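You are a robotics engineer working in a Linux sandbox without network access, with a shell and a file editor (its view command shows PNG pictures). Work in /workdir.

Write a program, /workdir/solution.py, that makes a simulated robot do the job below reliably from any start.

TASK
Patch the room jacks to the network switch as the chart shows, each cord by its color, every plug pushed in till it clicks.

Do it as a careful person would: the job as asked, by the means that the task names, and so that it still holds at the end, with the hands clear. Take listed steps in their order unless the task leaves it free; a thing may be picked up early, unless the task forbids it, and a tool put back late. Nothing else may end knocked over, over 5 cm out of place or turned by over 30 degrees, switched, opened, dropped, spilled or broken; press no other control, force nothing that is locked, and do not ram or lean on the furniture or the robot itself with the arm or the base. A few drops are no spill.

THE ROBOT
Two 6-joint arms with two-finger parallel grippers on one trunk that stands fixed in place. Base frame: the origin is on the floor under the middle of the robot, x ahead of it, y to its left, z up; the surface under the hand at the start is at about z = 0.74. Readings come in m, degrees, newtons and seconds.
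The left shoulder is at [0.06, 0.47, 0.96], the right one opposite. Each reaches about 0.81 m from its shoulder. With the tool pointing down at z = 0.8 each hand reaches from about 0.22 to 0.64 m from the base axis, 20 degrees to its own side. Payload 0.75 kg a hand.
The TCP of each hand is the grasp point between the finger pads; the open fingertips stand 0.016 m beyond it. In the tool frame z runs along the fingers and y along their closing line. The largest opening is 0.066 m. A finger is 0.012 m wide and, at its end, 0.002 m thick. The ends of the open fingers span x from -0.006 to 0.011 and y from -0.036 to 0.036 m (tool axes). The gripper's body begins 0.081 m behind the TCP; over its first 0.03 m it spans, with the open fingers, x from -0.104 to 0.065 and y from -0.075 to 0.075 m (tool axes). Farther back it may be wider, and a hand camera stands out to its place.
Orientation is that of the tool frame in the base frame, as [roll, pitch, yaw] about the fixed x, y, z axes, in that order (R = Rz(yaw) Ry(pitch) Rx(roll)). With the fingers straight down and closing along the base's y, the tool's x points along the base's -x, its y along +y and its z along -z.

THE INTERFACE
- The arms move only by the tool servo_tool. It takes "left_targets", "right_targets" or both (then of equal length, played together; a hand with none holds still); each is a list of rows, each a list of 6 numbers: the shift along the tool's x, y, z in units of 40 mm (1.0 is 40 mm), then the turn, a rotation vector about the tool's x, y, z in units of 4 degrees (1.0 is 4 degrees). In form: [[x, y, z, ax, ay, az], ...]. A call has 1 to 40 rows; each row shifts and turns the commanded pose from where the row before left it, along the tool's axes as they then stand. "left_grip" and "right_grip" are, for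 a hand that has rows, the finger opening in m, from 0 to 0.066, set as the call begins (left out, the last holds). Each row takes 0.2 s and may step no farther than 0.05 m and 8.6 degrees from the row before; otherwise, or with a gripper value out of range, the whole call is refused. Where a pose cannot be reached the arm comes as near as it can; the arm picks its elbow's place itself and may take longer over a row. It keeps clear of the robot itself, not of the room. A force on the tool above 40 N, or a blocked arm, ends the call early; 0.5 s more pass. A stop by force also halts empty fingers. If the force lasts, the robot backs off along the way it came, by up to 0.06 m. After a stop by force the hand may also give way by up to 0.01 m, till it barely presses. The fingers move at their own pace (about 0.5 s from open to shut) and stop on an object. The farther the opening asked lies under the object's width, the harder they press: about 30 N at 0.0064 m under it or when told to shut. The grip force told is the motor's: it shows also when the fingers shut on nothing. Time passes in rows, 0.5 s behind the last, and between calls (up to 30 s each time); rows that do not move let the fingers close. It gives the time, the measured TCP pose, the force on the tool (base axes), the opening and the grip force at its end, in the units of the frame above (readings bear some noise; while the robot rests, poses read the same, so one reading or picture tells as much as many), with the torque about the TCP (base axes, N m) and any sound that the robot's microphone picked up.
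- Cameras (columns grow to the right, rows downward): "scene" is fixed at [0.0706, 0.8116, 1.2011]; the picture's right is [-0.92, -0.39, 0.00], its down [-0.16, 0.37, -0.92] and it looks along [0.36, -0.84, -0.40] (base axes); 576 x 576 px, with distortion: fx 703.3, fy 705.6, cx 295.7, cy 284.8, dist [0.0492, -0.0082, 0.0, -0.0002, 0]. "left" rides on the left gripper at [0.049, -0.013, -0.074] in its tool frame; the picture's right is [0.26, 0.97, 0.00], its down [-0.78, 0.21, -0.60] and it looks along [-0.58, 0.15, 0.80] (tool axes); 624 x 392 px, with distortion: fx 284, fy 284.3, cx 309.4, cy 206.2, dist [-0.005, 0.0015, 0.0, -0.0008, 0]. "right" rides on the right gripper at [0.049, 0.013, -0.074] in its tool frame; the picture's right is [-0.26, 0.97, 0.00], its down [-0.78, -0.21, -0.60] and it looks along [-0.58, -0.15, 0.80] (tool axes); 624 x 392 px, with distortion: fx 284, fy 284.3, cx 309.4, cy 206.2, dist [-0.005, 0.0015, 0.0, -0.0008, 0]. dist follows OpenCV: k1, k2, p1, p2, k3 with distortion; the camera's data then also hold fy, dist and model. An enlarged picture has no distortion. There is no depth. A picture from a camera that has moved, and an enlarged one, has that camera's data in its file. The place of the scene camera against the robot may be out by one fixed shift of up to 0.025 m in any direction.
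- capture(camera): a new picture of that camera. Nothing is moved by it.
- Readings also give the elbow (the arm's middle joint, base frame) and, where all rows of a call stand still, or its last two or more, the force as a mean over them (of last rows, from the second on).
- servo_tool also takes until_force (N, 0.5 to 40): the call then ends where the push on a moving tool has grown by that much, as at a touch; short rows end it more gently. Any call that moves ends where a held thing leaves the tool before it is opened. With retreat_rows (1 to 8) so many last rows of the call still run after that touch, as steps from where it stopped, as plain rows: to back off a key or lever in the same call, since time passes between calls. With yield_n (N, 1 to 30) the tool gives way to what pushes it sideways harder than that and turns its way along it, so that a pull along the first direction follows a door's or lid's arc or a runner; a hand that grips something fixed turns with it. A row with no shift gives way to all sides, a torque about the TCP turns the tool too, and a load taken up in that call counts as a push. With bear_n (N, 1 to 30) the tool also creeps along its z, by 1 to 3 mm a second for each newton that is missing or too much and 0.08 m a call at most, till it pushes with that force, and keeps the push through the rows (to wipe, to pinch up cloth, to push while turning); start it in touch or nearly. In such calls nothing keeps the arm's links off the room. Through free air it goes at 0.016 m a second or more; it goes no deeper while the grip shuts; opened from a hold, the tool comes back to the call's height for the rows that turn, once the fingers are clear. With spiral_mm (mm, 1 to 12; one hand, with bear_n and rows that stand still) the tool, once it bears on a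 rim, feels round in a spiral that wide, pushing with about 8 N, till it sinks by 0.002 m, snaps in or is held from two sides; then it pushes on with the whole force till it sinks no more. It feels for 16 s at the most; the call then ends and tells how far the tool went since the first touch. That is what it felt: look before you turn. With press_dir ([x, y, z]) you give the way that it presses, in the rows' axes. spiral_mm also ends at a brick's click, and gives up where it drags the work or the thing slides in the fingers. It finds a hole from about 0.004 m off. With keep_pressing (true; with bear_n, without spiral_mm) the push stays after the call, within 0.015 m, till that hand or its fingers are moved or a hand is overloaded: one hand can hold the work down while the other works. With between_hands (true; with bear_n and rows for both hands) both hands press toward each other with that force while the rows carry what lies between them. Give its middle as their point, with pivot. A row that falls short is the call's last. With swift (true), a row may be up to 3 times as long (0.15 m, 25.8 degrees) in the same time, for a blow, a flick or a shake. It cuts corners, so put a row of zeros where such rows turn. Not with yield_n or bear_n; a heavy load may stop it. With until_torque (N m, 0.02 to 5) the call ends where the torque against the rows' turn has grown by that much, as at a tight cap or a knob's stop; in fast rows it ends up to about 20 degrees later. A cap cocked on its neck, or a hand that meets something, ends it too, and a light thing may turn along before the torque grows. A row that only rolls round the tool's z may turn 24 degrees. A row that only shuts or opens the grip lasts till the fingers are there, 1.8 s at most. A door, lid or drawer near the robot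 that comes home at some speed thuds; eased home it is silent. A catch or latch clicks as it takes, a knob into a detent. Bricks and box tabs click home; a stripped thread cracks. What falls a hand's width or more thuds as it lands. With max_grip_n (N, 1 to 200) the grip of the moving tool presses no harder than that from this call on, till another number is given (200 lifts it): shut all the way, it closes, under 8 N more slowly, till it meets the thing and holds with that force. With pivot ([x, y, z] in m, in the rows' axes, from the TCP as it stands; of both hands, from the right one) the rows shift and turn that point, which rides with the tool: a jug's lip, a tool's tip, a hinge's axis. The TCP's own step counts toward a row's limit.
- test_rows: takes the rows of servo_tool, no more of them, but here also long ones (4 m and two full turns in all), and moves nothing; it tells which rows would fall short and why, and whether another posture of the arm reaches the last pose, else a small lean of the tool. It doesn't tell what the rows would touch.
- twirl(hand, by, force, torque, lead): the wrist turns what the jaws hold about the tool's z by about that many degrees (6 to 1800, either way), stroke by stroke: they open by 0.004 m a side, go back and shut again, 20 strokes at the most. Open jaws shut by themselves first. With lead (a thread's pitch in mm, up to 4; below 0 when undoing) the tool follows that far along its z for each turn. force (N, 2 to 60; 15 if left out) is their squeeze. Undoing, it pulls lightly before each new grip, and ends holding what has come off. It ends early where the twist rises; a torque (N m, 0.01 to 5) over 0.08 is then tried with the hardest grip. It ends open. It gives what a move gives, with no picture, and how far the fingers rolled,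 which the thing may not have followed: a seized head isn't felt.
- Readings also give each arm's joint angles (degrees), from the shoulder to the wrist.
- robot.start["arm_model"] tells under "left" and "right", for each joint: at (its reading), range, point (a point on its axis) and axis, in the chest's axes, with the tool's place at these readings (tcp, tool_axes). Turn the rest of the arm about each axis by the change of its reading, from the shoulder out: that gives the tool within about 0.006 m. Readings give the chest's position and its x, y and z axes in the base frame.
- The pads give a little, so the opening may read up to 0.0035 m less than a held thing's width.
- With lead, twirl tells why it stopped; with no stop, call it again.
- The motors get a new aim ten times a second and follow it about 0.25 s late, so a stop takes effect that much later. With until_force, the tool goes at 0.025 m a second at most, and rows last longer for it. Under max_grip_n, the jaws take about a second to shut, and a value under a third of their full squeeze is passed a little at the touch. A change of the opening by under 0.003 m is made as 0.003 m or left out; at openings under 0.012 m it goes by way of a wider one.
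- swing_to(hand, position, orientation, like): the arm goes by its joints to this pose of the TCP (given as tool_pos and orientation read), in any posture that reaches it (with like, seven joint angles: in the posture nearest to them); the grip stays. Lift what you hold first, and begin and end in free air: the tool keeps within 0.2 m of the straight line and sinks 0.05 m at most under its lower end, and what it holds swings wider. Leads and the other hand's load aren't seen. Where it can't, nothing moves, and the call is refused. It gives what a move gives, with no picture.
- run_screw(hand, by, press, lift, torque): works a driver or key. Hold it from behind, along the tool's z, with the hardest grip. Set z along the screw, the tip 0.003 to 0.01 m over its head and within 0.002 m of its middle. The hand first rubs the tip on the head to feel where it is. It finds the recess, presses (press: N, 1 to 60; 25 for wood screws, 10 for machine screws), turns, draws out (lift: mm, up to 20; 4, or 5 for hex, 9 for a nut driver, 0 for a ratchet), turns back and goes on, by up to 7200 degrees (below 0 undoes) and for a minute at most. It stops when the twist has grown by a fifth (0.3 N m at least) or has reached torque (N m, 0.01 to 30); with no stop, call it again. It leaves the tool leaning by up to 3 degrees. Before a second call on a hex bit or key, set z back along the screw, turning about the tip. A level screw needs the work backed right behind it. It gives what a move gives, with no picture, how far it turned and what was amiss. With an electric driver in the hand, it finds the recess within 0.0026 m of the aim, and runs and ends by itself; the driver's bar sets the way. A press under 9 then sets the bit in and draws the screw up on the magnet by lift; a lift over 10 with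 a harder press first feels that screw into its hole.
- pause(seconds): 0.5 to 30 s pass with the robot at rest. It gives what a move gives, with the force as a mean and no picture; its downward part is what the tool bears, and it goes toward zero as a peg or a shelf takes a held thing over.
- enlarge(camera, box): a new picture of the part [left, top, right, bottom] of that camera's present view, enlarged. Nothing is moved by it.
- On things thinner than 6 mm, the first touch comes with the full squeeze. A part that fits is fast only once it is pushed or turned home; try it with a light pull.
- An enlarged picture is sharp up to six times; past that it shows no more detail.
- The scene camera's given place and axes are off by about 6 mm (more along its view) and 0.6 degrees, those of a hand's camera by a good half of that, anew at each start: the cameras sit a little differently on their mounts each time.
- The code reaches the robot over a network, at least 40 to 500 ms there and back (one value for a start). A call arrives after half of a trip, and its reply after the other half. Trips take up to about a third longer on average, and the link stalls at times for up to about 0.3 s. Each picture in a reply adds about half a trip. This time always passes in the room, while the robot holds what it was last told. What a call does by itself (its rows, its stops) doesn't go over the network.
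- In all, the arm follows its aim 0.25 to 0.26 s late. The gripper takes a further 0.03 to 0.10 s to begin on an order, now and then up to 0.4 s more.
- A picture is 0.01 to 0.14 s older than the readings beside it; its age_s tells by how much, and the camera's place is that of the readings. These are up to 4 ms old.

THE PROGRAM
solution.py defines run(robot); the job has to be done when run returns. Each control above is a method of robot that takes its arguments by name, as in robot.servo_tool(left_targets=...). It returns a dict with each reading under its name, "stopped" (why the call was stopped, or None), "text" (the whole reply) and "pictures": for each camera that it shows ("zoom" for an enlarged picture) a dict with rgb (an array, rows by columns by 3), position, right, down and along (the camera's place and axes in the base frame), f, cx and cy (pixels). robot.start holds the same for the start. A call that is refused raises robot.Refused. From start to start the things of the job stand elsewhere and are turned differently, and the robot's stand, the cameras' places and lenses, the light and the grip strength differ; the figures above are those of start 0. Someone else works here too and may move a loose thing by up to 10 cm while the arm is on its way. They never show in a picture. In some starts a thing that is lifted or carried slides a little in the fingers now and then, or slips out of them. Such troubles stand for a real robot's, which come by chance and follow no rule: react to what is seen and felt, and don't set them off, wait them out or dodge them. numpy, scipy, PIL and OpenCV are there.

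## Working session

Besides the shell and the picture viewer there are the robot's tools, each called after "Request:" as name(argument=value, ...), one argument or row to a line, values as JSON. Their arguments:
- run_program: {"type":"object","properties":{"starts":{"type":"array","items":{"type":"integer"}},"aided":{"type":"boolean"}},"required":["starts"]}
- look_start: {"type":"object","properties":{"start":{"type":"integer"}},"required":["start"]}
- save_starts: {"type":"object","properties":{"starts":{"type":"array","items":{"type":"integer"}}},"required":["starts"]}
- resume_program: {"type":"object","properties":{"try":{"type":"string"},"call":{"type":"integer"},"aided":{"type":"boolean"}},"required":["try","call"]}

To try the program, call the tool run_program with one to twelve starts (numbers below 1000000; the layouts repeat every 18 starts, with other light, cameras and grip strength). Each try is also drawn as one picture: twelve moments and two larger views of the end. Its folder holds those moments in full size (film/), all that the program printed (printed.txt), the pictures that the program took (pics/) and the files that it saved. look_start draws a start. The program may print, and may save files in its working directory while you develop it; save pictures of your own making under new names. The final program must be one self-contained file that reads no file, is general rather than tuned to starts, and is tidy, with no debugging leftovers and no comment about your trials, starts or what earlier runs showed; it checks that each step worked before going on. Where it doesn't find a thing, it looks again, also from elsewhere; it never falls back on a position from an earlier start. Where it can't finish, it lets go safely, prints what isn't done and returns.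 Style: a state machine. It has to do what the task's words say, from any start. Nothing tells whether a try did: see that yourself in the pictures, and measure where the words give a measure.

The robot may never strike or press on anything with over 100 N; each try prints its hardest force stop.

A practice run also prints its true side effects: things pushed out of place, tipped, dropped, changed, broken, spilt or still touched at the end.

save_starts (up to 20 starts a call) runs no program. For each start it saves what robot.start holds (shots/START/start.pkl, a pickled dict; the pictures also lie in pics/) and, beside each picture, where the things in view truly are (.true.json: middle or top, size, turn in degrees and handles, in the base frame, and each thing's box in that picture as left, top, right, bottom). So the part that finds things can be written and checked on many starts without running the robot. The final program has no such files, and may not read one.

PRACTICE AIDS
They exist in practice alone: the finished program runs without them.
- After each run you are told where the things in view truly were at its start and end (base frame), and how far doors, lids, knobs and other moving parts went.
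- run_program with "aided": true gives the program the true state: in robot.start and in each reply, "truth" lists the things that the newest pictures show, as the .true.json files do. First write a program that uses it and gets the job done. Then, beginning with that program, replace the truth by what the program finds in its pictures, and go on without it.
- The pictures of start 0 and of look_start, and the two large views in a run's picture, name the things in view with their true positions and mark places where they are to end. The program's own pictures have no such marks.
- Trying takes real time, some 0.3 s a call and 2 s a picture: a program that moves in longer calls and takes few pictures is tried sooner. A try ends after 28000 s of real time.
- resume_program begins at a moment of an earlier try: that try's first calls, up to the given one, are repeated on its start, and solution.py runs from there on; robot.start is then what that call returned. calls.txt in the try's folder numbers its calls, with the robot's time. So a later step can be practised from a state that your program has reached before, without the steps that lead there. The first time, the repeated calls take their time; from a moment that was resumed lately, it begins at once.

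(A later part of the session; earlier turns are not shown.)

```bash
cd /workdir && ls runs/022_start0 | head -5; ls runs/022_start0 | wc -l; du -sh runs/022_start0; df -h /workdir | tail -1; grep -v "travel\|settle" runs/022_start0/log.txt | head -220 | cut -c1-190
```

```text
calls.txt
film
film.png
log.txt
pics
6112
2.6G	runs/022_start0
/dev/vda        252G  4.5G   77G   6% /
[0] STATE find_panel
[3]    panel? 5 0 [462.8 116.9 791.7  -2.7  -0.5   1.7] 0.83 [1 1 1 1 1 1 1 1 1 1 1]
[3]    panel? 6 0 [462.8 116.9 791.7  -2.7  -0.5   1.7] 0.83 [1 1 1 1 1 1 1 1 1 1 1]
[3]    calib misfit left [-2.  -6.  -0.1 -2.   0.6  1.7]
[3] STATE calibrate
[5]    panel? 5 0 [460.8 127.4 790.1  -0.2  -0.2   1.6] 0.84 [1 1 1 1 1 1 1 1 1 1 1]
[5]    panel? 6 0 [460.8 127.4 790.1  -0.2  -0.2   1.6] 0.84 [1 1 1 1 1 1 1 1 1 1 1]
[5]    calib misfit left [-0.8 -0.1  0.3 -0.1  0.2  0.2]
[7]   panel left [ 0.1  0.4 -0.8  0.5  0.1  0.1] 0.95 284
[7]    calib misfit left [ 0.1  0.4 -0.3  0.5 -0.1 -0. ]
[9]   panel left [ 1.5  2.  -0.7  0.4 -0.  -0.2] 0.96 469
[9]    calib misfit left [ 0.5 -2.6  0.1  0.3 -0.2 -0.2]
[11]   panel left [-0.2  0.4  0.5  0.  -0.2  0. ] 0.93 454
[11]    calib misfit left [-0.2 -0.5  0.1 -0.1  0.2  0. ]
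[15]    panel? 6 0 [467.8 107.8 779.4  -0.2   1.3  -2.8] 0.91 [1 1 1 1 1 1 1 1 1 1 1]
[15]    panel? 5 0 [467.8 107.8 779.4  -0.2   1.3  -2.8] 0.91 [1 1 1 1 1 1 1 1 1 1 1]
[15]    calib misfit right [  3.    8.7 -11.9  -2.3  -1.3  -2.5]
[17]   panel right [ 0.9  1.9  0.3 -0.6 -2.7 -0.3] 0.97 267
[17]    calib misfit right [-3.3 -3.2 -1.9 -0.7  2.6 -0.1]
[19]   panel right [ 1.6 -0.7  1.6  0.6 -1.6  0. ] 0.93 394
[19]    calib misfit right [-1.7  1.1 -3.  -0.4  1.6  0.1]
[21]   panel right [ 1.2  2.4  2.6 -0.6 -2.5 -0.2] 0.93 218
[21]    calib misfit right [-4.2 -1.7 -0.1  0.7  2.5 -0.4]
[21] PANEL [458.6 124.4 790.    0.    0.   -0. ]
[21] STATE read_chart
[21] STATE survey
[24]   panel right [-8.   0.2 -2.4 -0.3 -1.   0.7] 0.96 388
[24]    calib misfit right [-11.4  -1.2  -1.7  -0.3   0.9   0.8]
[25]   plug red [-64.3  87.5 -37.1   5.2   2.3 -52.1] 0.96 0.85
[26]   plug red [-102.    67.   -35.1    1.     0.4  -51.5] 0.88 0.85
[27]   plug green [-33.9 -96.  -38.8   2.6   1.7  61.1] 0.93 0.99
[28]   plug green [-75.6 -74.6 -36.9   1.1   3.   61.6] 0.85 0.92
[30]   panel right [-1.7  2.   1.7  0.7 -2.6  0.4] 0.93 329
[30]    calib misfit right [-10.3  -0.4  -6.6   0.2   2.7   0.4]
[31]   plug blue [-164.1  -58.9  -26.8    2.    -2.7  114.3] 0.87 0.89
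[32]   plug yellow [-170.    13.8  -25.8   -2.4    0.9  -80.4] 0.9 0.83
[34]   panel right [ 3.2 -0.7 -1.7  0.2 -1.   0.3] 0.9 523
[34]    calib misfit right [-0.7  2.4 -6.3 -0.   1.   0.3]
[35]   plug blue [-164.2  -59.4  -29.3    1.7   -2.8  114.4] 0.93 0.8
[36]   plug blue [-206.8  -83.4  -27.     2.6   -2.2  111.6] 0.96 0.86
[37]   plug yellow [-170.1   13.1  -28.1   -5.7   -0.2  -80.8] 0.9 0.78
[38]   plug yellow [-217.1    2.9  -25.2   -3.1    0.3  -85.7] 0.94 0.91
[38] STATE choose
[38] PLAN left red [-62.7  90.6 -37.1   0.    2.3 -52. ] jack 1 grasp [  0. -18.   0.] rest None 3.1
[38] STATE take
[42]   sight plug [ 3.2  1.  -4.6 -0.3 -2.8 -1. ] 0.87 0.96
[45]   sight plug [ 0.  -0.3 -0.8 -0.6  0.3 -0. ] 0.9 0.96
[51]   sight plug [ 1.2  0.3 -0.5 -0.9 -0.8 -0.1] 0.87 0.96
[51]   before closing [ 1.6 -0.5  0.  -0.   0.7 -0.1] [ 6.  -3.2 -7.6]
[52]   closed 0.0129 [ 8.   -4.88 -1.86]
[52] STATE carry
[54]   held [ 1.1  0.1  0.8  0.2 -0.3 -0.5] 0.84
[56]   panel left [ 4.  -0.6 -0.9  0.1  0.5  0.4] 0.94 67
[56]    calib misfit left [ 2.9  1.1 -1.   0.2 -0.5  0.3]
[56] STATE aim
[59]   held [ 1.8  0.2  0.3  1.  -0.7 -0.6] 0.86
[62]   jack [-1.  -0.2  0.5  0.2 -0.4 -0.3] 0.96 137
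[65]   jack [-0.  -0.1 -0.2 -0.1  0.   0. ] 0.77 95
[66]   held [ 1.7  0.1  0.4  0.2 -0.7 -0.6] 0.86
[66] STATE push
[67]   tip -5 [-4.9  1.4  0.3  0.  -0.2  0.2] [-11.   7.   2.] False
[68]   tip -2 [-1.1  1.   0.3  0.1 -0.3  0.2] [-11.   7.   2.] False
[69]   tip 1 [ 2.1  0.4  0.4  0.1 -0.3  0.2] [-13.   6.   4.] False
[70]   tip 3 [ 3.3 -0.   0.4  0.  -0.3  0.2] [-15.   8.   5.] False
[71]   tip 3 N [ 3.9  0.2  0.5  0.1  0.1 -0. ] [-13.   5.   6.] False
[72]   tip 6 N [ 6.4  0.   0.4 -0.1  0.1  0.1] [-16.   6.   3.] False
[73]   tip 9 N [ 7.6 -0.   0.6 -0.   0.  -0.2] [-19.   4.   5.] False
[74]   tip 12 N [ 9.5 -0.1  0.3  0.1  0.1  0.1] [-26.   8.   5.] False
[75]   !! ['heard: snap']
[75]   tip 15 N [12.1  0.3  0.6  0.1  0.  -0.4] [-25.   5.   3.] True
[75] STATE release
[78] STATE survey
[81]   panel left [-1.3  0.4 -0.5  0.1 -0.6  0. ] 0.9 457
[81]    calib misfit left [-3.7  0.6 -1.1  0.2  0.6 -0. ]
[82]   plug red [-80.3  51.8 -42.1   3.2  -1.1 -36.8] 0.96 0.93
[83]   plug green [-29.9 -94.5 -40.   -1.1   0.4  60.8] 0.92 0.92
[84]   plug green [-71.8 -72.6 -40.2  -3.    0.8  61.7] 0.96 0.85
[86]   panel left [ 0.4  1.  -0.2 -0.   0.6 -0.3] 0.85 415
[86]    calib misfit left [ 2.2 -2.2  1.4 -0.1 -0.6 -0.3]
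[87]   plug blue [-163.5  -60.1  -43.4    0.6    0.3  114.5] 0.88 0.85
[88]   plug yellow [-170.    13.   -41.2    0.4   -0.   -80.4] 0.87 0.91
[90]   panel left [-0.2  0.5 -0.1  0.2 -0.8  0.1] 0.87 543
[90]    calib misfit left [-2.9  1.2 -3.4  0.3  0.8  0.1]
[91]   plug blue [-203.2  -86.7  -46.    -6.3   -9.5  112.6] 0.77 0.83
[92]   plug yellow [-216.8    3.   -38.8    1.2   -1.   -85.7] 0.88 0.89
[92] STATE choose
[92] PLAN left green [-29.7 -94.6 -40.    0.    0.4  60.8] jack 7 grasp [-24.   0.   0.] rest [-96.  -60.  -43.6   0.    0.   60.8] 16.7
[92] STATE take
[95]   sight plug [-1.  -1.6 -0.1  0.1 -0.5  0.3] 0.95 1.0
[101]   sight plug [ 0.1  0.5 -0.5 -0.1  0.5 -0.2] 0.96 1.0
[106]   sight plug [-1.  -2.2 -0.1 -0.2 -0.3 -1.2] 0.92 1.0
[106]   before closing [-0.3  0.8 -0.2  0.2 -0.3 -1. ] [ 11.7 -16.3  -2.2]
[107]   closed 0.0078 [ 6.44 -8.68 -0.43]
[107] STATE lay_down
[111] STATE survey
[114]   panel left [ 0.6 -0.2  0.9  0.2 -0.4  0.1] 0.89 456
[114]    calib misfit left [-0.6  1.1 -0.   0.2  0.4  0. ]
[115]   plug red [-80.3  51.5 -41.1   3.4  -1.3 -36.9] 0.98 0.93
[116]   plug green [-94.4 -57.9 -39.5   1.4   5.9  62.2] 0.97 0.94
[117]   plug green [-69.8 -72.4 -40.7  -1.2   2.8  44.6] 0.95 0.93
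[119]   panel left [ 1.   0.6  1.1  0.   0.4 -0.1] 0.85 413
[119]    calib misfit left [ 2.1 -1.3  2.1 -0.1 -0.4 -0.1]
[120]   plug blue [-163.1  -59.9  -42.1    0.6   -0.1  114.6] 0.87 0.85
[121]   plug yellow [-169.6   13.1  -39.9    0.5   -0.4  -80.5] 0.91 0.9
[123]   panel left [-0.4  0.7  0.5  0.2 -1.   0.2] 0.88 549
[123]    calib misfit left [-3.9  1.5 -3.8  0.3  1.   0.2]
[124]   plug blue [-206.3  -83.1  -37.8   -0.    -0.5  111.6] 0.94 0.92
[125]   plug yellow [-216.5    3.1  -38.8    0.9    1.1  -85.3] 0.85 0.89
[125] STATE choose
[125] PLAN left green [-93.9 -58.3 -39.5   0.    5.9  62.2] jack 7 grasp [  0. -18.   0.] rest None 4.0
[125] STATE take
[128]   sight plug [-0.  -2.2 -0.2 -0.8  0.6 -0.3] 0.94 0.99
[132]   sight plug [ 0.4  0.2 -0.4 -0.5 -0.2 -0. ] 0.95 0.97
[138]   sight plug [ 0.  -0.  -0.2 -0.6  0.   0.1] 0.9 0.96
[138]   before closing [ 2.3 -4.  -3.8  0.6  0.5 -0.2] [-6.9 12.  -1. ]
[141]   closed 0.0129 [  7.96 -11.27  -0.59]
[141] STATE carry
[143]   held [ 0.7  0.2  0.6 -0.2 -0.6 -0. ] 0.86
[145]   panel left [ 0.  -0.3  1.9  0.1 -3.9  1.3] 0.92 71
[145]    calib misfit left [ 0.1  1.6 -2.3  0.5  3.9  1.3]
[145] STATE aim
[148]   held [ 0.8  0.3  0.5  0.2 -0.4  0.3] 0.89
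[151]   jack [-0.7  0.3  0.3 -0.   1.1 -0.1] 0.56 96
[154]   jack [-1.4 -0.5  1.1  0.4  0.9 -0.1] 0.69 108
[155]   held [ 0.8  0.2  0.6  0.1 -0.4  0.2] 0.9
[155] STATE push
[156]   tip -5 [-4.2  1.3  0.1  0.3 -0.   0. ] [-14.  18.   2.] True
[157]   tip -2 [-1.1 -2.1 -0.1 -0.1 -0.3  0. ] [-12.  16.   3.] True
[158]   tip 1 [ 1.9  0.3  1.4  0.3 -0.3  0. ] [-12.  16.   2.] True
[159]   tip 3 [ 2.9 -0.4  1.1  0.1 -0.3 -0. ] [-10.  10.   3.] True
[160]   tip 3 N [ 5.  -0.2  1.1  0.4 -0.1  0.2] [-18.  18.   5.] False
[161]   tip 6 N [ 8.  -0.2  0.7  0.4 -0.2  0.1] [-21.  19.   5.] False
[162]   tip 9 N [ 9.9 -0.1  0.9  0.7 -0.1  0.1] [-26.  20.   6.] False
[163]   !! ['stops so far: 1, the hardest at 40 N', 'stopped in row 3 (left hand): the force on the tool passed its limit at 40 N (the readings are from after the stop); the commanded pose i
[163] SETBACK push the left arm's move was cut short
[163] STATE recover
[164]   !! ['stops so far: 2, the hardest at 40 N', 'stopped in row 3 (left hand): the force on the tool passed its limit at 40 N (the readings are from after the stop); the commanded pose i
[164] SETBACK recover the left arm's move was cut short
[164] STATE recover
[164] STATE survey
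[165]   !! ['stops so far: 2, the hardest at 40 N']
[166]   !! ['heard: thud', 'stops so far: 2, the hardest at 40 N']
[167]   panel left [-1.6  0.2 -0.  -0.2  0.1 -0.1] 0.89 456
[167]    calib misfit left [-1.2 -0.9  0.6 -0.2 -0.1 -0. ]
[168]   plug red [-81.9  51.2 -41.2   2.8  -0.8 -37. ] 0.97 0.93
[169]   plug green [-26.3 -50.9 -40.2   0.6   2.4  17.7] 0.91 0.83
[170]   !! ['stops so far: 2, the hardest at 40 N']
[171]   panel left [-1.2  0.1 -0.5  0.   1.  -0.3] 0.86 398
[171]    calib misfit left [ 2.  -1.3  2.1 -0.2 -1.  -0.3]
[172]   plug blue [-165.6  -59.8  -39.7    0.6    0.5  114.3] 0.83 0.84
[173]   plug yellow [-171.7   13.1  -40.1   -0.3    1.4  -80.4] 0.92 0.91
[174]   !! ['stops so far: 2, the hardest at 40 N']
[175]   panel left [-1.3  0.1 -1.3 -0.1 -0.4 -0.1] 0.89 556
[175]    calib misfit left [-2.8 -0.2 -2.9  0.   0.4 -0.1]
[176]   plug blue [-208.2  -83.3  -38.3    0.5    0.5  114. ] 0.94 0.89
[177]   plug yellow [-217.8    2.5  -38.4    0.6   -0.6  -85.7] 0.92 0.9
[178]   !! ['stops so far: 2, the hardest at 40 N']
[179]   !! ['stops so far: 2, the hardest at 40 N']
[180]   panel right [-0.5 -0.1  3.6  0.2 -1.6 -0.2] 0.93 356
[180]    calib misfit right [-6.4 -1.2  0.7 -0.2  1.6 -0.2]
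[181]   !! ['stops so far: 2, the hardest at 40 N']
[182]   panel right [ 3.8  2.   5.6  0.8 -1.7  0.1] 0.93 379
[182]    calib misfit right [-2.2  0.6 -0.4  0.5  1.8  0.1]
[183]   !! ['stops so far: 2, the hardest at 40 N']
[184]   panel right [ 4.4 -2.1 -2.   0.2 -0.8 -0. ] 0.9 519
[184]    calib misfit right [ 1.2  2.8 -5.4  0.1  0.8 -0.1]
[185]   !! ['stops so far: 2, the hardest at 40 N']
[186]   !! ['stops so far: 2, the hardest at 40 N']
[187]   panel left [-0.7 -0.8  0.9 -0.5  0.7 -1.1] 0.89 202
[187]    calib misfit left [ 5.3 -4.9 -0.1 -0.9 -0.7 -0.9]
[188]   !! ['stops so far: 2, the hardest at 40 N']
[189]   panel left [-1.4 -1.1  0.9  0.   0.2  0.1] 0.87 212
[189]    calib misfit left [-0.5  1.5  1.6 -0.  -0.2  0.1]
[190]   !! ['stops so far: 2, the hardest at 40 N']
[191]   panel left [-1.  -0.2 -0.6  0.1 -0.   0.2] 0.87 313
[191]    calib misfit left [-1.7  1.9 -0.4  0.1  0.   0.2]
[192]   !! ['stops so far: 2, the hardest at 40 N']
[193]   !! ['stops so far: 2, the hardest at 40 N']
[194]   panel right [-0.9 -2.9  6.1  2.  -0.1  1.4] 0.83 238
[194]    calib misfit right [ 0.6 14.2 -0.9  2.3  0.5  0.8]
[195]   !! ['stops so far: 2, the hardest at 40 N']
[196]   panel right [ 2.2  7.1  9.4  2.2 -1.5  0.3] 1.0 264
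[196]    calib misfit right [-2.1  1.3 -2.7  2.   1.8  0.3]
[197]   !! ['stops so far: 2, the hardest at 40 N']
[198]   panel right [ 3.1  3.5 -0.4  1.3 -1.7  0.4] 0.96 325
[198]    calib misfit right [ -2.2   2.6 -11.9   1.    1.9   0.4]
[199]   plug green [-24.3 -60.7 -34.9   3.4   3.3  29.4] 0.96 0.83
[199] STATE choose
[199] PLAN left green [-29.6 -54.9 -40.2   0.    2.4  17.3] jack 3 grasp [  0. -18.   0.] rest None 4.3
[199] STATE take
[200]   !! ['stops so far: 2, the hardest at 40 N']
[201]   !! ['stops so far: 2, the hardest at 40 N']
[203]   sight plug [ 6.3  0.6  1.5 -1.4 -0.2  0.3] 0.93 0.81
[204]   !! ['stops so far: 2, the hardest at 40 N']
[205]   !! ['stops so far: 2, the hardest at 40 N']
[206]   !! ['stops so far: 2, the hardest at 40 N']
[207]   !! ['stops so far: 2, the hardest at 40 N']
[209]   sight plug [ 0.8  0.1 -0.2 -0.8  0.4 -0. ] 0.87 0.8
[210]   !! ['stops so far: 2, the hardest at 40 N']
[211]   !! ['stops so far: 2, the hardest at 40 N']
[212]   !! ['stops so far: 2, the hardest at 40 N']
[213]   !! ['stops so far: 2, the hardest at 40 N']
[215]   sight plug [-0.1 -0.2 -0.  -0.5  0.1  0.3] 0.85 0.8
[215]   before closing [-8.  -3.1 -6.5  1.2 -1.1 -0.1] [ 10.8 -10.4  23.6]
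[216]   !! ['stops so far: 2, the hardest at 40 N']
[217]   !! ['stops so far: 3, the hardest at 40 N', 'stopped in row 2 (left hand): the force on the tool passed its limit at 40 N (the readings are from after the stop); the commanded pose i
[217] SETBACK take the left arm's move was cut short
[217] STATE recover
[218]   !! ['stops so far: 3, the hardest at 40 N']
[218] STATE survey
[219]   !! ['stops so far: 3, the hardest at 40 N']
[220]   !! ['stops so far: 3, the hardest at 40 N']
[221]   panel left [-0.8  0.1  0.3  0.  -0.2  0.1] 0.9 474
[221]    calib misfit left [-1.3  0.6  0.2  0.1  0.2  0.1]
[222]   plug red [-81.1  51.4 -40.9   2.8  -0.8 -36.9] 0.97 0.93
[223]   plug green [-22.6 -65.5 -40.4  -0.5  -0.6  31.1] 0.68 0.74
[224]   !! ['stops so far: 3, the hardest at 40 N']
[225]   panel left [-0.2  0.6  0.5 -0.1  0.8 -0.2] 0.86 433
[225]    calib misfit left [ 2.3 -2.   2.8 -0.3 -0.8 -0.2]
[226]   plug blue [-164.8  -60.   -40.7    0.6    1.4  114.4] 0.85 0.82
```

View /workdir/runs/022_start0/film.png

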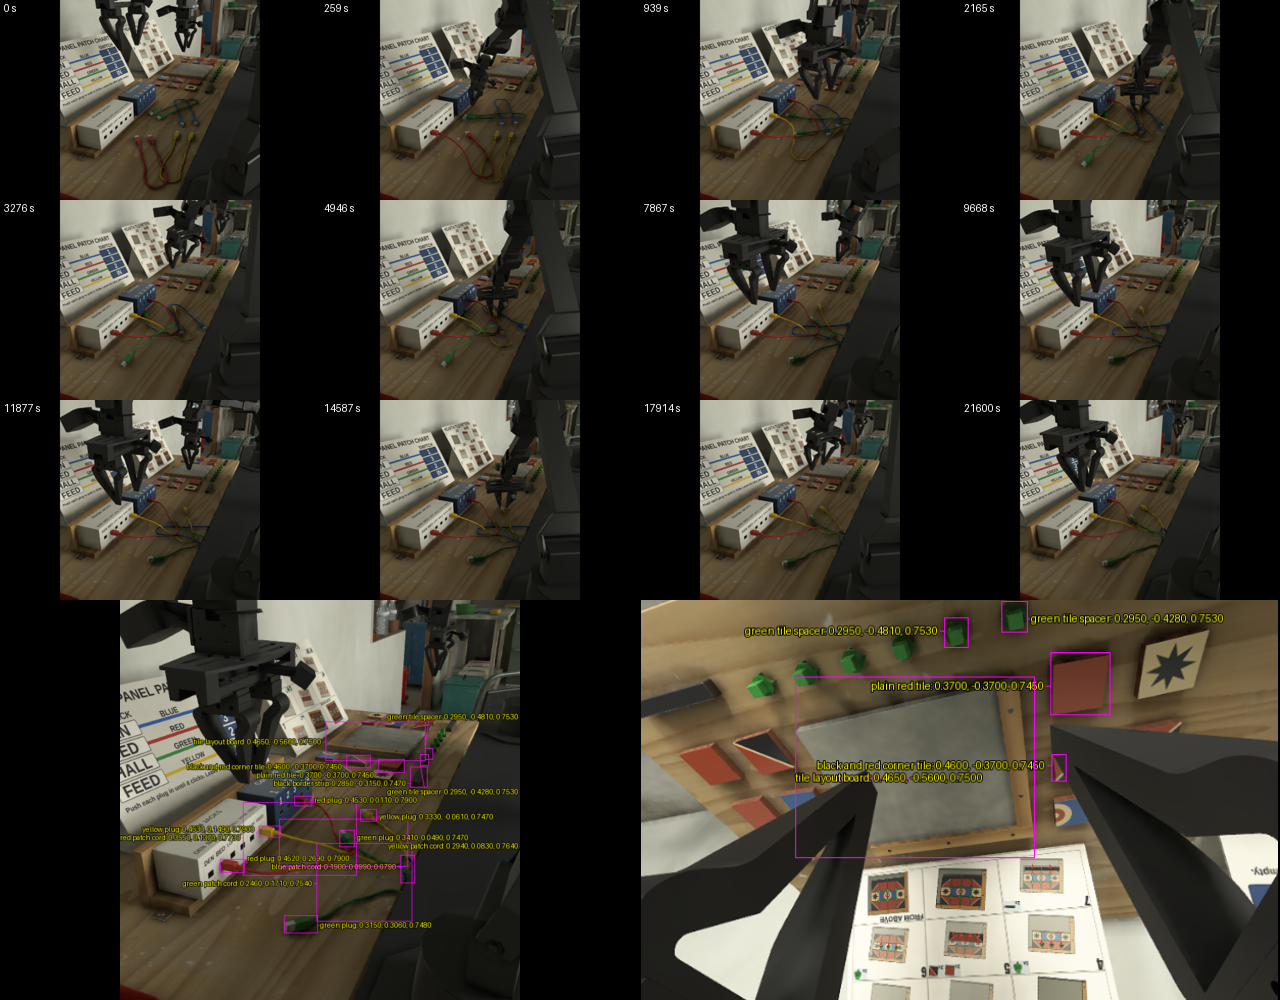

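```bash
cd /workdir && grep  "PLAN\|SETBACK\|snap\|thud" runs/022_start0/log.txt | cut -c1-150 | head -110; grep -c PLAN runs/022_start0/log.txt; grep "PLAN\|SETBACK" runs/022_start0/log.txt | tail -8 | cut -c1-150; grep "stopped in" runs/022_start0/log.txt | head -3
```

```text
[38] PLAN left red [-62.7  90.6 -37.1   0.    2.3 -52. ] jack 1 grasp [  0. -18.   0.] rest None 3.1
[75]   !! ['heard: snap']
[92] PLAN left green [-29.7 -94.6 -40.    0.    0.4  60.8] jack 7 grasp [-24.   0.   0.] rest [-96.  -60.  -43.6   0.    0.   60.8] 16.7
[125] PLAN left green [-93.9 -58.3 -39.5   0.    5.9  62.2] jack 7 grasp [  0. -18.   0.] rest None 4.0
[163] SETBACK push the left arm's move was cut short
[164] SETBACK recover the left arm's move was cut short
[166]   !! ['heard: thud', 'stops so far: 2, the hardest at 40 N']
[199] PLAN left green [-29.6 -54.9 -40.2   0.    2.4  17.3] jack 3 grasp [  0. -18.   0.] rest None 4.3
[217] SETBACK take the left arm's move was cut short
[253] PLAN left red [-80.7  50.  -40.9   0.   -0.8 -36.9] jack 8 grasp [  0. -18.   0.] rest None 5.6
[359]   !! ['heard: snap', 'stops so far: 4, the hardest at 40 N', 'stopped in row 2 (left hand): the force on the tool passed its limit at 40 N (the 
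[359] SETBACK push the left arm's move was cut short
[396] PLAN left green [-25.3 -50.  -35.3   0.    5.3  19.8] jack 3 grasp [  0. -18.   0.] rest None 6.1
[413] SETBACK take the left arm's move was cut short
[434] PLAN left yellow [-157.4    8.4  -41.5    0.     0.6  -80.1] jack 5 grasp [  0. -18.   0.] rest None 5.5
[476]   !! ['heard: snap', 'stops so far: 5, the hardest at 43 N']
[512] PLAN right blue [-164.3  -59.6  -40.2    0.     1.1  114.3] jack 6 grasp [  0. -18.   0.] rest [-187.    -0.   -43.6    0.     0.    84.3] 10.5
[534] SETBACK lay_down the right arm's move was cut short
[548] PLAN left yellow [-235.3  -53.2  -20.9    0.    -2.4 -102.6] jack 10 grasp [  0. -18.   0.] rest [-135.  -180.   -43.6    0.     0.   -72.6] 10.
[556] SETBACK take the left arm's move was cut short
[590] PLAN left green [-30.1 -50.1 -30.7  -0.    5.1   4.8] jack 3 grasp [  0. -18.   0.] rest [-70.  -20.  -43.6   0.    0.  -25.2] 12.9
[654] PLAN left green [-57.7 -13.3 -41.1  -0.   -1.    1.7] jack 3 grasp [  0. -18.   0.] rest [-109.    20.   -43.6    0.     0.     1.7] 13.0
[724] PLAN left green [-105.9   39.3  -43.     0.     6.8   24.4] jack 3 grasp [  0. -18.   0.] rest [-83.   -0.  -43.6   0.    0.   -5.6] 12.6
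[760] PLAN left green [-76.8   5.7 -41.2   0.    5.1   5.8] jack 3 grasp [  0. -18.   0.] rest [-109.    40.   -43.6    0.     0.     5.8] 8.0
[823] PLAN left green [-107.3   47.6  -42.9    0.     3.3   21.4] jack 3 grasp [  0. -18.   0.] rest [-83.   -0.  -43.6   0.    0.   -8.6] 12.6
[857] PLAN left green [-75.7   9.2 -42.6  -0.    4.2   5.8] jack 3 grasp [  0. -18.   0.] rest [-109.    40.   -43.6    0.     0.     5.8] 8.0
[917] PLAN left green [-109.9   55.   -45.5    0.     0.3   19.4] jack 3 grasp [  0. -18.   0.] rest [-96.   -0.  -43.6   0.    0.  -10.6] 13.0
[951] PLAN left green [-84.8  16.4 -43.    0.    4.7   8.8] jack 3 grasp [  0. -18.   0.] rest [-109.    40.   -43.6    0.     0.     8.8] 8.0
[1019] PLAN left green [-105.8   43.3  -43.2    0.     3.5   20. ] jack 3 grasp [  0. -18.   0.] rest [-83.   -0.  -43.6   0.    0.  -10. ] 13.0
[1082] PLAN left green [-76.4   8.1 -43.5   0.    3.9   2.7] jack 3 grasp [  0. -18.   0.] rest [-96.  180.  -43.6   0.    0.    2.7] 13.0
[1105] SETBACK lay_down the left arm's move was cut short
[1108]   !! ['heard: thud', 'stops so far: 7, the hardest at 43 N']
[1119] PLAN right blue [-230.8  -58.7  -39.2    0.    -0.7  122.2] jack 0 grasp [  0. -18.   0.] rest [-200.   -40.   -43.6    0.     0.    92.2] 8.0
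[1121] SETBACK take the right arm's move was cut short
[1144] PLAN right green [-12.3 -99.4 -41.    0.    0.4 -57.8] jack 7 grasp [32.  0.  0.] rest [-83.  -40.  -43.6   0.    0.  -57.8] 18.7
[1148] SETBACK take the plug is not where it was
[1169] PLAN right green [-10.3 -96.9 -41.5   0.    5.3 -54.6] jack 7 grasp [32.  0.  0.] rest [-70.  -60.  -43.6   0.    0.  -54.6] 23.5
[1173] SETBACK take the plug is not where it was
[1187] PLAN right green [ -3.8 -91.1 -41.7  -0.    3.7 -54. ] jack 3 grasp [-32.   0. 180.] rest [-70.  -60.  -43.6   0.    0.  -54. ] 27.5
[1190] SETBACK take the plug is not where it was
[1213] PLAN left yellow [-253.7  -49.5  -32.5    0.    -2.9 -113.3] jack 10 grasp [-15.   0.   0.] rest [-174.  -100.   -43.6    0.     0.   -53.3] 15
[1265] PLAN left yellow [-183.   -98.   -40.     0.    -1.2  -79.1] jack 10 grasp [  0. -18.   0.] rest [-148.  -140.   -43.6    0.     0.   -79.1] 10
[1312] PLAN right yellow [-144.5 -134.7  -40.7    0.    -1.5  -77.7] jack 10 grasp [  0. -18.   0.] rest None 4.1
[1334] SETBACK carry the jack is not in sight
[1350] PLAN left yellow [-114.1 -191.7  -34.9    0.     0.4  -58. ] jack 10 grasp [  0. -18.   0.] rest [-148.  -220.   -43.6    0.     0.   -58. ] 12
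[1384] PLAN left yellow [-145.4 -217.7  -41.8   -0.     1.7  -62.8] jack 10 grasp [  0. -18.   0.] rest [-109.  -180.   -43.6    0.     0.   -62.8] 8.
[1416] PLAN left yellow [-108.  -174.7  -38.6    0.    -1.1  -62.3] jack 10 grasp [  0. -18.   0.] rest [-161.  -200.   -43.6    0.     0.   -62.3] 8.
[1449] PLAN left yellow [-159.5 -195.8  -41.4    0.     2.3  -66.1] jack 10 grasp [  0. -18.   0.] rest [-109.  -180.   -43.6    0.     0.   -66.1] 8.
[1489] PLAN left yellow [-106.  -174.5  -39.     0.    -1.2  -64. ] jack 10 grasp [  0. -18.   0.] rest [-148.  -220.   -43.6    0.     0.   -64. ] 12
[1517] PLAN left yellow [-145.8 -217.3  -40.8    0.     1.9  -64.4] jack 10 grasp [  0. -18.   0.] rest [-109.  -180.   -43.6    0.     0.   -64.4] 8.
[1547] PLAN left yellow [-106.5 -175.2  -38.9   -0.    -1.1  -63. ] jack 10 grasp [  0. -18.   0.] rest [-161.  -200.   -43.6    0.     0.   -63. ] 8.
[1584] PLAN left yellow [-159.9 -196.4  -42.    -0.     1.9  -64.6] jack 10 grasp [  0. -18.   0.] rest [-109.  -180.   -43.6    0.     0.   -64.6] 8.
[1613] PLAN left yellow [-106.4 -174.8  -38.9   -0.    -1.3  -63.4] jack 10 grasp [  0. -18.   0.] rest [-161.  -200.   -43.6    0.     0.   -63.4] 8.
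[1646] PLAN left yellow [-160.  -194.8  -41.1   -0.     2.2  -65.4] jack 10 grasp [  0. -18.   0.] rest [-109.  -180.   -43.6    0.     0.   -65.4] 8.
[1679] PLAN left yellow [-107.5 -173.6  -39.2    0.    -1.3  -63.7] jack 10 grasp [  0. -18.   0.] rest [-161.  -200.   -43.6    0.     0.   -63.7] 8.
[1712] PLAN left yellow [-159.6 -195.7  -41.5    0.     2.2  -65.1] jack 10 grasp [  0. -18.   0.] rest [-109.  -180.   -43.6    0.     0.   -65.1] 8.
[1739] PLAN left yellow [-106.2 -175.8  -38.9    0.    -1.1  -63.8] jack 10 grasp [  0. -18.   0.] rest [-161.  -200.   -43.6    0.     0.   -63.8] 8.
[1768] PLAN left yellow [-160.2 -195.8  -41.3    0.     2.2  -64.9] jack 10 grasp [  0. -18.   0.] rest [-109.  -180.   -43.6    0.     0.   -64.9] 8.
[1798] PLAN left yellow [-106.7 -174.9  -39.3   -0.    -1.3  -63.6] jack 10 grasp [  0. -18.   0.] rest [-148.  -140.   -43.6    0.     0.   -63.6] 8.
[1826] PLAN left yellow [-148.6 -136.   -40.4    0.    -1.5  -64.2] jack 10 grasp [  0. -18.   0.] rest [-109.  -160.   -43.6    0.     0.   -64.2] 8.
[1858] PLAN left yellow [-107.  -155.4  -39.1    0.    -1.4  -62.5] jack 10 grasp [  0. -18.   0.] rest [-148.  -140.   -43.6    0.     0.   -62.5] 8.
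[1887] PLAN left yellow [-148.1 -135.2  -40.3    0.    -2.   -62.7] jack 10 grasp [  0. -18.   0.] rest [-109.  -160.   -43.6    0.     0.   -62.7] 8.
[1916] PLAN left yellow [-107.3 -155.3  -39.1    0.    -1.4  -61.9] jack 10 grasp [  0. -18.   0.] rest [-148.  -140.   -43.6    0.     0.   -61.9] 8.
[1943] PLAN left yellow [-148.6 -136.   -40.8   -0.    -1.8  -62.6] jack 10 grasp [  0. -18.   0.] rest [-109.  -160.   -43.6    0.     0.   -62.6] 8.
[1970] PLAN left yellow [-107.8 -154.3  -39.4    0.    -1.4  -62.1] jack 10 grasp [  0. -18.   0.] rest [-148.  -140.   -43.6    0.     0.   -62.1] 8.
[2000] PLAN left yellow [-146.3 -134.3  -40.5    0.    -1.8  -62.1] jack 10 grasp [  0. -18.   0.] rest [-109.  -160.   -43.6    0.     0.   -62.1] 8.
[2040] PLAN left yellow [-105.8 -154.9  -39.1    0.    -1.5  -61.3] jack 10 grasp [  0. -18.   0.] rest [-148.  -140.   -43.6    0.     0.   -61.3] 12
[2071] PLAN left yellow [-147.7 -134.4  -40.8   -0.    -2.   -61.8] jack 10 grasp [  0. -18.   0.] rest [-109.  -160.   -43.6    0.     0.   -61.8] 8.
[2104] PLAN left yellow [-104.8 -154.3  -38.7    0.    -1.5  -60.9] jack 10 grasp [  0. -18.   0.] rest [-148.  -140.   -43.6    0.     0.   -60.9] 9.
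[2136] PLAN left yellow [-147.6 -132.5  -40.7    0.    -1.9  -62.2] jack 10 grasp [  0. -18.   0.] rest [-109.  -160.   -43.6    0.     0.   -62.2] 8.
[2166] PLAN left yellow [-106.1 -153.9  -39.5    0.    -1.3  -61.5] jack 10 grasp [  0. -18.   0.] rest [-148.  -140.   -43.6    0.     0.   -61.5] 8.
[2206] PLAN left yellow [-148.5 -134.7  -40.5    0.    -1.8  -62.2] jack 10 grasp [  0. -18.   0.] rest [-109.  -180.   -43.6    0.     0.   -62.2] 10
[2240] PLAN left yellow [-106.  -173.3  -38.7   -0.    -1.3  -61.5] jack 10 grasp [  0. -18.   0.] rest [-135.  -220.   -43.6    0.     0.   -61.5] 8.
[2269] PLAN left yellow [-132.4 -213.9  -41.3    0.     2.5  -63.4] jack 10 grasp [  0. -18.   0.] rest [-109.  -180.   -43.6    0.     0.   -63.4] 8.
[2300] PLAN left yellow [-106.1 -172.6  -38.5   -0.    -1.2  -62.5] jack 10 grasp [  0. -18.   0.] rest [-135.  -220.   -43.6    0.     0.   -62.5] 8.
[2333] PLAN left yellow [-134.4 -210.6  -40.9    0.     2.7  -65.2] jack 10 grasp [  0. -18.   0.] rest [-109.  -180.   -43.6    0.     0.   -65.2] 8.
[2366] PLAN left yellow [-105.  -172.   -38.7    0.    -1.3  -63.1] jack 10 grasp [  0. -18.   0.] rest [-135.  -220.   -43.6    0.     0.   -63.1] 8.
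[2399] PLAN left yellow [-133.5 -212.3  -41.1    0.     2.3  -63.8] jack 10 grasp [  0. -18.   0.] rest [-109.  -180.   -43.6    0.     0.   -63.8] 8.
[2430] PLAN left yellow [-106.  -171.7  -38.6    0.    -1.5  -63. ] jack 10 grasp [  0. -18.   0.] rest [-135.  -220.   -43.6    0.     0.   -63. ] 8.
[2458] PLAN left yellow [-131.9 -213.2  -41.3    0.     2.5  -63.5] jack 10 grasp [  0. -18.   0.] rest [-109.  -180.   -43.6    0.     0.   -63.5] 8.
[2488] PLAN left yellow [-105.1 -173.1  -38.8    0.    -1.3  -62.5] jack 10 grasp [  0. -18.   0.] rest [-135.  -220.   -43.6    0.     0.   -62.5] 9.
[2516] PLAN left yellow [-133.5 -214.6  -41.1    0.     2.3  -62.8] jack 10 grasp [  0. -18.   0.] rest [ -96.  -180.   -43.6    0.     0.   -62.8] 8.
[2548] PLAN left yellow [ -92.3 -169.8  -39.2    0.    -1.4  -60.1] jack 10 grasp [  0. -18.   0.] rest [-135.  -220.   -43.6    0.     0.   -60.1] 8.
[2581] PLAN left yellow [-134.3 -214.1  -41.5    0.     2.1  -61.1] jack 10 grasp [  0. -18.   0.] rest [-109.  -180.   -43.6    0.     0.   -61.1] 8.
[2612] PLAN left yellow [-105.3 -173.   -38.4    0.    -1.3  -60.6] jack 10 grasp [  0. -18.   0.] rest [-135.  -220.   -43.6    0.     0.   -60.6] 9.
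[2641] PLAN left yellow [-135.  -213.6  -42.     0.     2.   -61.4] jack 10 grasp [  0. -18.   0.] rest [-109.  -180.   -43.6    0.     0.   -61.4] 8.
[2674] PLAN left yellow [-105.7 -170.1  -38.7    0.    -1.3  -60.6] jack 10 grasp [  0. -18.   0.] rest [-135.  -220.   -43.6    0.     0.   -60.6] 8.
[2705] PLAN left yellow [-134.2 -211.4  -41.7    0.     2.4  -62.1] jack 10 grasp [  0. -18.   0.] rest [ -96.  -180.   -43.6    0.     0.   -62.1] 8.
[2739] PLAN left yellow [ -92.1 -172.1  -38.4    0.    -1.2  -59.7] jack 10 grasp [  0. -18.   0.] rest [-135.  -220.   -43.6    0.     0.   -59.7] 8.
[2768] PLAN left yellow [-133.6 -213.   -41.7    0.     1.9  -60.5] jack 10 grasp [  0. -18.   0.] rest [-109.  -180.   -43.6    0.     0.   -60.5] 8.
[2799] PLAN left yellow [-105.3 -171.1  -38.4    0.    -1.5  -60.3] jack 10 grasp [  0. -18.   0.] rest [-148.  -200.   -43.6    0.     0.   -60.3] 8.
[2828] PLAN left yellow [-148.6 -193.   -40.9    0.     2.3  -64.3] jack 10 grasp [  0. -18.   0.] rest [-122.  -160.   -43.6    0.     0.   -64.3] 8.
[2856] PLAN left yellow [-118.3 -152.4  -40.1    0.    -1.7  -64.4] jack 10 grasp [  0. -18.   0.] rest [-148.  -200.   -43.6    0.     0.   -64.4] 8.
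[2890] PLAN left yellow [-147.5 -192.6  -40.7   -0.     2.2  -67.1] jack 10 grasp [  0. -18.   0.] rest [-122.  -160.   -43.6    0.     0.   -67.1] 8.
[2923] PLAN left yellow [-118.5 -150.7  -39.8    0.    -1.7  -65.5] jack 10 grasp [  0. -18.   0.] rest [ -83.  -180.   -43.6    0.     0.   -65.5] 8.
[2956] PLAN left yellow [ -75.4 -172.2  -38.6   -0.    -1.3  -54.3] jack 10 grasp [  0. -18.   0.] rest [-122.  -160.   -43.6    0.     0.   -54.3] 10
[2988] PLAN left yellow [-119.8 -153.2  -38.8    0.    -1.6  -54.4] jack 10 grasp [  0. -18.   0.] rest [-161.  -180.   -43.6    0.     0.   -54.4] 8.
[3017] PLAN left yellow [-161.  -174.4  -41.6   -0.     1.9  -64.4] jack 10 grasp [  0. -18.   0.] rest [-135.  -140.   -43.6    0.     0.   -64.4] 8.
[3053] PLAN left yellow [-134.1 -131.6  -40.5    0.    -1.5  -63.9] jack 10 grasp [  0. -18.   0.] rest [ -96.  -180.   -43.6    0.     0.   -63.9] 9.
[3086] PLAN left yellow [ -91.2 -171.1  -39.2   -0.    -1.3  -60.6] jack 10 grasp [  0. -18.   0.] rest [-135.  -140.   -43.6    0.     0.   -60.6] 8.
[3119] PLAN left yellow [-134.4 -130.5  -39.8    0.    -1.6  -60.7] jack 10 grasp [  0. -18.   0.] rest [ -96.  -180.   -43.6    0.     0.   -60.7] 9.
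[3150] PLAN left yellow [ -90.9 -171.8  -39.     0.    -1.1  -59. ] jack 10 grasp [  0. -18.   0.] rest [-122.  -220.   -43.6    0.     0.   -59. ] 8.
[3183] PLAN left yellow [-122.8 -208.2  -41.    -0.     2.5  -60.5] jack 10 grasp [  0. -18.   0.] rest [ -83.  -180.   -43.6    0.     0.   -60.5] 8.
[3210] PLAN left yellow [ -77.  -169.4  -38.7   -0.    -0.8  -56. ] jack 10 grasp [  0. -18.   0.] rest [-135.  -200.   -43.6    0.     0.   -56. ] 8.
[3244] PLAN left yellow [-135.5 -193.2  -41.6    0.     2.2  -59.1] jack 10 grasp [  0. -18.   0.] rest [-109.  -160.   -43.6    0.     0.   -59.1] 8.
[3275] PLAN left yellow [-103.7 -149.4  -39.     0.    -1.4  -58.8] jack 10 grasp [  0. -18.   0.] rest [-135.  -200.   -43.6    0.     0.   -58.8] 9.
[3306] PLAN left yellow [-133.8 -193.9  -42.     0.     2.1  -59.2] jack 10 grasp [  0. -18.   0.] rest [-109.  -160.   -43.6    0.     0.   -59.2] 8.
[3340] PLAN left yellow [-102.  -156.4  -38.2   -0.    -1.5  -57.4] jack 10 grasp [  0. -18.   0.] rest [-148.  -180.   -43.6    0.     0.   -57.4] 8.
[3373] PLAN left yellow [-148.4 -172.8  -41.6    0.     1.6  -60.2] jack 10 grasp [  0. -18.   0.] rest [-109.  -160.   -43.6    0.     0.   -60.2] 8.
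[3405] PLAN left yellow [-102.9 -151.5  -38.6    0.    -1.6  -59.1] jack 10 grasp [  0. -18.   0.] rest [-148.  -180.   -43.6    0.     0.   -59.1] 8.
331
[15240] PLAN left yellow [-110.7 -196.2  -40.     0.     0.1  -41.7] jack 10 grasp [  0. -18.   0.] rest [ -96.  -160.   -43.6    0.     0.   -41.7] 1
[15295] PLAN left yellow [ -93.2 -149.1  -39.5    0.     4.   -24.3] jack 10 grasp [  0. -18.   0.] rest [-122.  -180.   -43.6    0.     0.   -24.3] 1
[15359] PLAN left yellow [-121.2 -179.4  -43.    -0.     1.6  -34.3] jack 10 grasp [  0. -18.   0.] rest [ -83.  -160.   -43.6    0.     0.   -34.3] 1
[15411] PLAN left yellow [ -83.8 -152.7  -40.     0.     1.   -26.4] jack 10 grasp [  0. -18.   0.] rest [ -83.  -200.   -43.6    0.     0.   -26.4] 1
[15461] PLAN left yellow [ -89.8 -193.   -40.5    0.    -1.4  -43.5] jack 10 grasp [  0. -18.   0.] rest [-122.  -220.   -43.6    0.     0.   -43.5] 1
[15520] PLAN left yellow [-126.6 -210.2  -42.6    0.    -0.8  -50.1] jack 10 grasp [  0. -18.   0.] rest [ -96.  -180.   -43.6    0.     0.   -50.1] 1
[15575] PLAN left yellow [ -96.  -168.1  -39.4    0.     3.4  -32.6] jack 10 grasp [  0. -18.   0.] rest [-122.  -200.   -43.6    0.     0.   -32.6] 1
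[15595] SETBACK lay_down the left arm's move was cut short
[163]   !! ['stops so far: 1, the hardest at 40 N', 'stopped in row 3 (left hand): the force on the tool passed its limit at 40 N (the readings are from after the stop); the commanded pose is now the measured one']
[164]   !! ['stops so far: 2, the hardest at 40 N', 'stopped in row 3 (left hand): the force on the tool passed its limit at 40 N (the readings are from after the stop); the commanded pose is now the measured one']
[217]   !! ['stops so far: 3, the hardest at 40 N', 'stopped in row 2 (left hand): the force on the tool passed its limit at 40 N (the readings are from after the stop); the commanded pose is now the measured one']
```

```bash
cd /workdir && awk -F'[][]' '$2>=125 && $2<=166' runs/022_start0/log.txt | cut -c1-200; ls -la --time-style=full-iso runs/022_start0/s0025* runs/022_start0/s0155* runs/022_start0/log.txt; sed -n '1,12p' runs/022_start0/calls.txt; sed -n '160,164p;1000p' runs/022_start0/calls.txt
```

```text
[125]   plug yellow [-216.5    3.1  -38.8    0.9    1.1  -85.3] 0.85 0.89
[125] STATE choose
[125] PLAN left green [-93.9 -58.3 -39.5   0.    5.9  62.2] jack 7 grasp [  0. -18.   0.] rest None 4.0
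[125] STATE take
[126]    travel left miss [ 1.9  0.4 -2.4] lag [ 0.15 -0.12  0.85 -0.31 -0.33  0.27] [ 1. -4.  5.]
[128]   sight plug [-0.  -2.2 -0.2 -0.8  0.6 -0.3] 0.94 0.99
[129]    travel left miss [2.3 1.8 1.1] lag [ 0.1   0.17  0.6  -0.67 -0.38  0.56] [ 2. -4.  4.]
[129]    settle [2.3 1.8 1.1] miss [-0.12  0.18 -0.21 -0.57  0.08  0.46] lag [ 0.1   0.17  0.6  -0.67 -0.38  0.56]
[130]    settle [ 1.4 -0.6 -0.3] miss [-0.11 -0.13  0.22  0.    0.12 -0.23] lag [-0.21  0.13  0.06 -0.44 -0.29  0.15]
[132]   sight plug [ 0.4  0.2 -0.4 -0.5 -0.2 -0. ] 0.95 0.97
[133]    travel left miss [ 3.  -0.1  1.9] lag [-0.01  0.04  1.19 -0.23 -0.73  0.01] [ 2. -4.  5.]
[133]    settle [ 3.  -0.1  1.9] miss [-0.16 -0.07  0.51 -0.33 -0.31  0.11] lag [-0.01  0.04  1.19 -0.23 -0.73  0.01]
[134]    settle [ 2.4  1.3 -0. ] miss [-0.14 -0.12  0.17 -0.47 -0.13  0.25] lag [-0.24 -1.19  1.36 -0.57 -0.74  0.21]
[135]    settle [ 0.3  2.1 -2.3] miss [-0.03 -0.13 -0.31 -0.35  0.16  0.01] lag [-0.28 -1.32  1.05 -0.73 -0.53  0.13]
[136]    settle [ 2.1 -4.6  3. ] miss [-0.   -0.08  0.9   0.2   0.02  0.01] lag [-0.25 -1.4   0.73 -0.39 -0.57  0.13]
[138]   sight plug [ 0.  -0.  -0.2 -0.6  0.   0.1] 0.9 0.96
[138]   before closing [ 2.3 -4.  -3.8  0.6  0.5 -0.2] [-6.9 12.  -1. ]
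[138]    settle [ 2.1 -4.6  3.2] miss [ 0.01 -0.06  0.9   0.16 -0.02 -0.03] lag [-0.25 -1.4   0.73 -0.39 -0.57  0.13]
[139]    settle [ 0.8 -2.   0.2] miss [ 0.02 -0.11  0.29  0.04  0.23  0.04] lag [-0.24 -1.5   1.03 -0.42 -0.34  0.18]
[140]    settle [ 0.4 -0.9 -0.1] miss [ 0.   -0.01  0.03  0.01  0.26  0.07] lag [-0.26 -1.52  1.05 -0.43 -0.17  0.23]
[141]   closed 0.0129 [  7.96 -11.27  -0.59]
[141] STATE carry
[143]   held [ 0.7  0.2  0.6 -0.2 -0.6 -0. ] 0.86
[144]    travel left miss [2.  0.8 1.6] lag [ 0.05  0.07  1.05 -0.23 -0.94  0.11] [ 2. -4.  5.]
[145]   panel left [ 0.  -0.3  1.9  0.1 -3.9  1.3] 0.92 71
[145]    calib misfit left [ 0.1  1.6 -2.3  0.5  3.9  1.3]
[145] STATE aim
[146]    travel left miss [ 2.4 -0.9  2.4] lag [-0.25  0.05  0.16 -0.15 -0.79 -0.24] [-10.  16.   3.]
[148]   held [ 0.8  0.3  0.5  0.2 -0.4  0.3] 0.89
[149]    travel left miss [1.8 0.6 1. ] lag [ 0.03 -0.01  0.21 -0.29 -0.96  0.12] [-10.  13.   3.]
[151]   jack [-0.7  0.3  0.3 -0.   1.1 -0.1] 0.56 96
[152]    travel left miss [0.9 1.  1.1] lag [ 0.09  0.11  0.04 -0.65 -0.19  0.39] [-13.  17.   3.]
[154]   jack [-1.4 -0.5  1.1  0.4  0.9 -0.1] 0.69 108
[155]   held [ 0.8  0.2  0.6  0.1 -0.4  0.2] 0.9
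[155] STATE push
[156]    travel left miss [0.7 1.2 0.1] lag [ 0.01  0.06  0.13 -0.24 -0.34  0.05] [-14.  18.   2.]
[156]   tip -5 [-4.2  1.3  0.1  0.3 -0.   0. ] [-14.  18.   2.] True
[157]    travel left miss [ 0.8 -2.1 -0.2] lag [ 0.18 -0.26  0.62 -0.42 -0.8   0.4 ] [-12.  16.   3.]
[157]   tip -2 [-1.1 -2.1 -0.1 -0.1 -0.3  0. ] [-12.  16.   3.] True
[158]    travel left miss [0.8 0.2 1.3] lag [ 0.19 -0.28  0.57 -0.55 -0.54  0.3 ] [-12.  16.   2.]
[158]   tip 1 [ 1.9  0.3  1.4  0.3 -0.3  0. ] [-12.  16.   2.] True
[159]    travel left miss [-0.2 -0.4  1. ] lag [ 0.28 -0.09  0.31 -0.52 -0.83  0.41] [-10.  10.   3.]
[159]   tip 3 [ 2.9 -0.4  1.1  0.1 -0.3 -0. ] [-10.  10.   3.] True
[160]   tip 3 N [ 5.  -0.2  1.1  0.4 -0.1  0.2] [-18.  18.   5.] False
[161]   tip 6 N [ 8.  -0.2  0.7  0.4 -0.2  0.1] [-21.  19.   5.] False
[162]   tip 9 N [ 9.9 -0.1  0.9  0.7 -0.1  0.1] [-26.  20.   6.] False
[163]   !! ['stops so far: 1, the hardest at 40 N', 'stopped in row 3 (left hand): the force on the tool passed its limit at 40 N (the readings are from after the stop); the commanded pose is now the 
[163] SETBACK push the left arm's move was cut short
[163] STATE recover
[164]   !! ['stops so far: 2, the hardest at 40 N', 'stopped in row 3 (left hand): the force on the tool passed its limit at 40 N (the readings are from after the stop); the commanded pose is now the 
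[164] SETBACK recover the left arm's move was cut short
[164] STATE recover
[164] STATE survey
[165]   !! ['stops so far: 2, the hardest at 40 N']
[165]    travel left miss [  3.6   5.1 -13.3] lag [-0.59 -2.74 -0.34 -0.28  0.75 -0.36] [ 1. -2. -8.]
[166]   !! ['heard: thud', 'stops so far: 2, the hardest at 40 N']
[166]    travel left miss [ 5.1  4.9 -3.7] lag [-1.02 -1.74 -0.25 -0.46  1.2  -0.34] [  9. -14.   0.]
-rw-r--r-- 1 agent agent 2116767 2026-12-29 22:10:18.393206350 +0000 runs/022_start0/log.txt
-rw-r--r-- 1 agent agent   29487 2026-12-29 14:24:11.964403659 +0000 runs/022_start0/s0025_plug.jpg
-rw-r--r-- 1 agent agent   36572 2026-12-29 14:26:56.736601008 +0000 runs/022_start0/s0155_held.jpg
1 4.1 s servo_tool
2 7.6 s servo_tool
3 7.8 s capture
4 9.7 s servo_tool
5 9.9 s capture
6 12.2 s servo_tool
7 12.4 s capture
8 15.8 s servo_tool
9 16.0 s capture
10 20.2 s servo_tool
11 20.4 s capture
12 21.7 s servo_tool
160 187.5 s servo_tool
161 189.0 s servo_tool
162 190.5 s servo_tool
163 191.6 s servo_tool
164 192.8 s servo_tool
1000 1318.5 s capture
```

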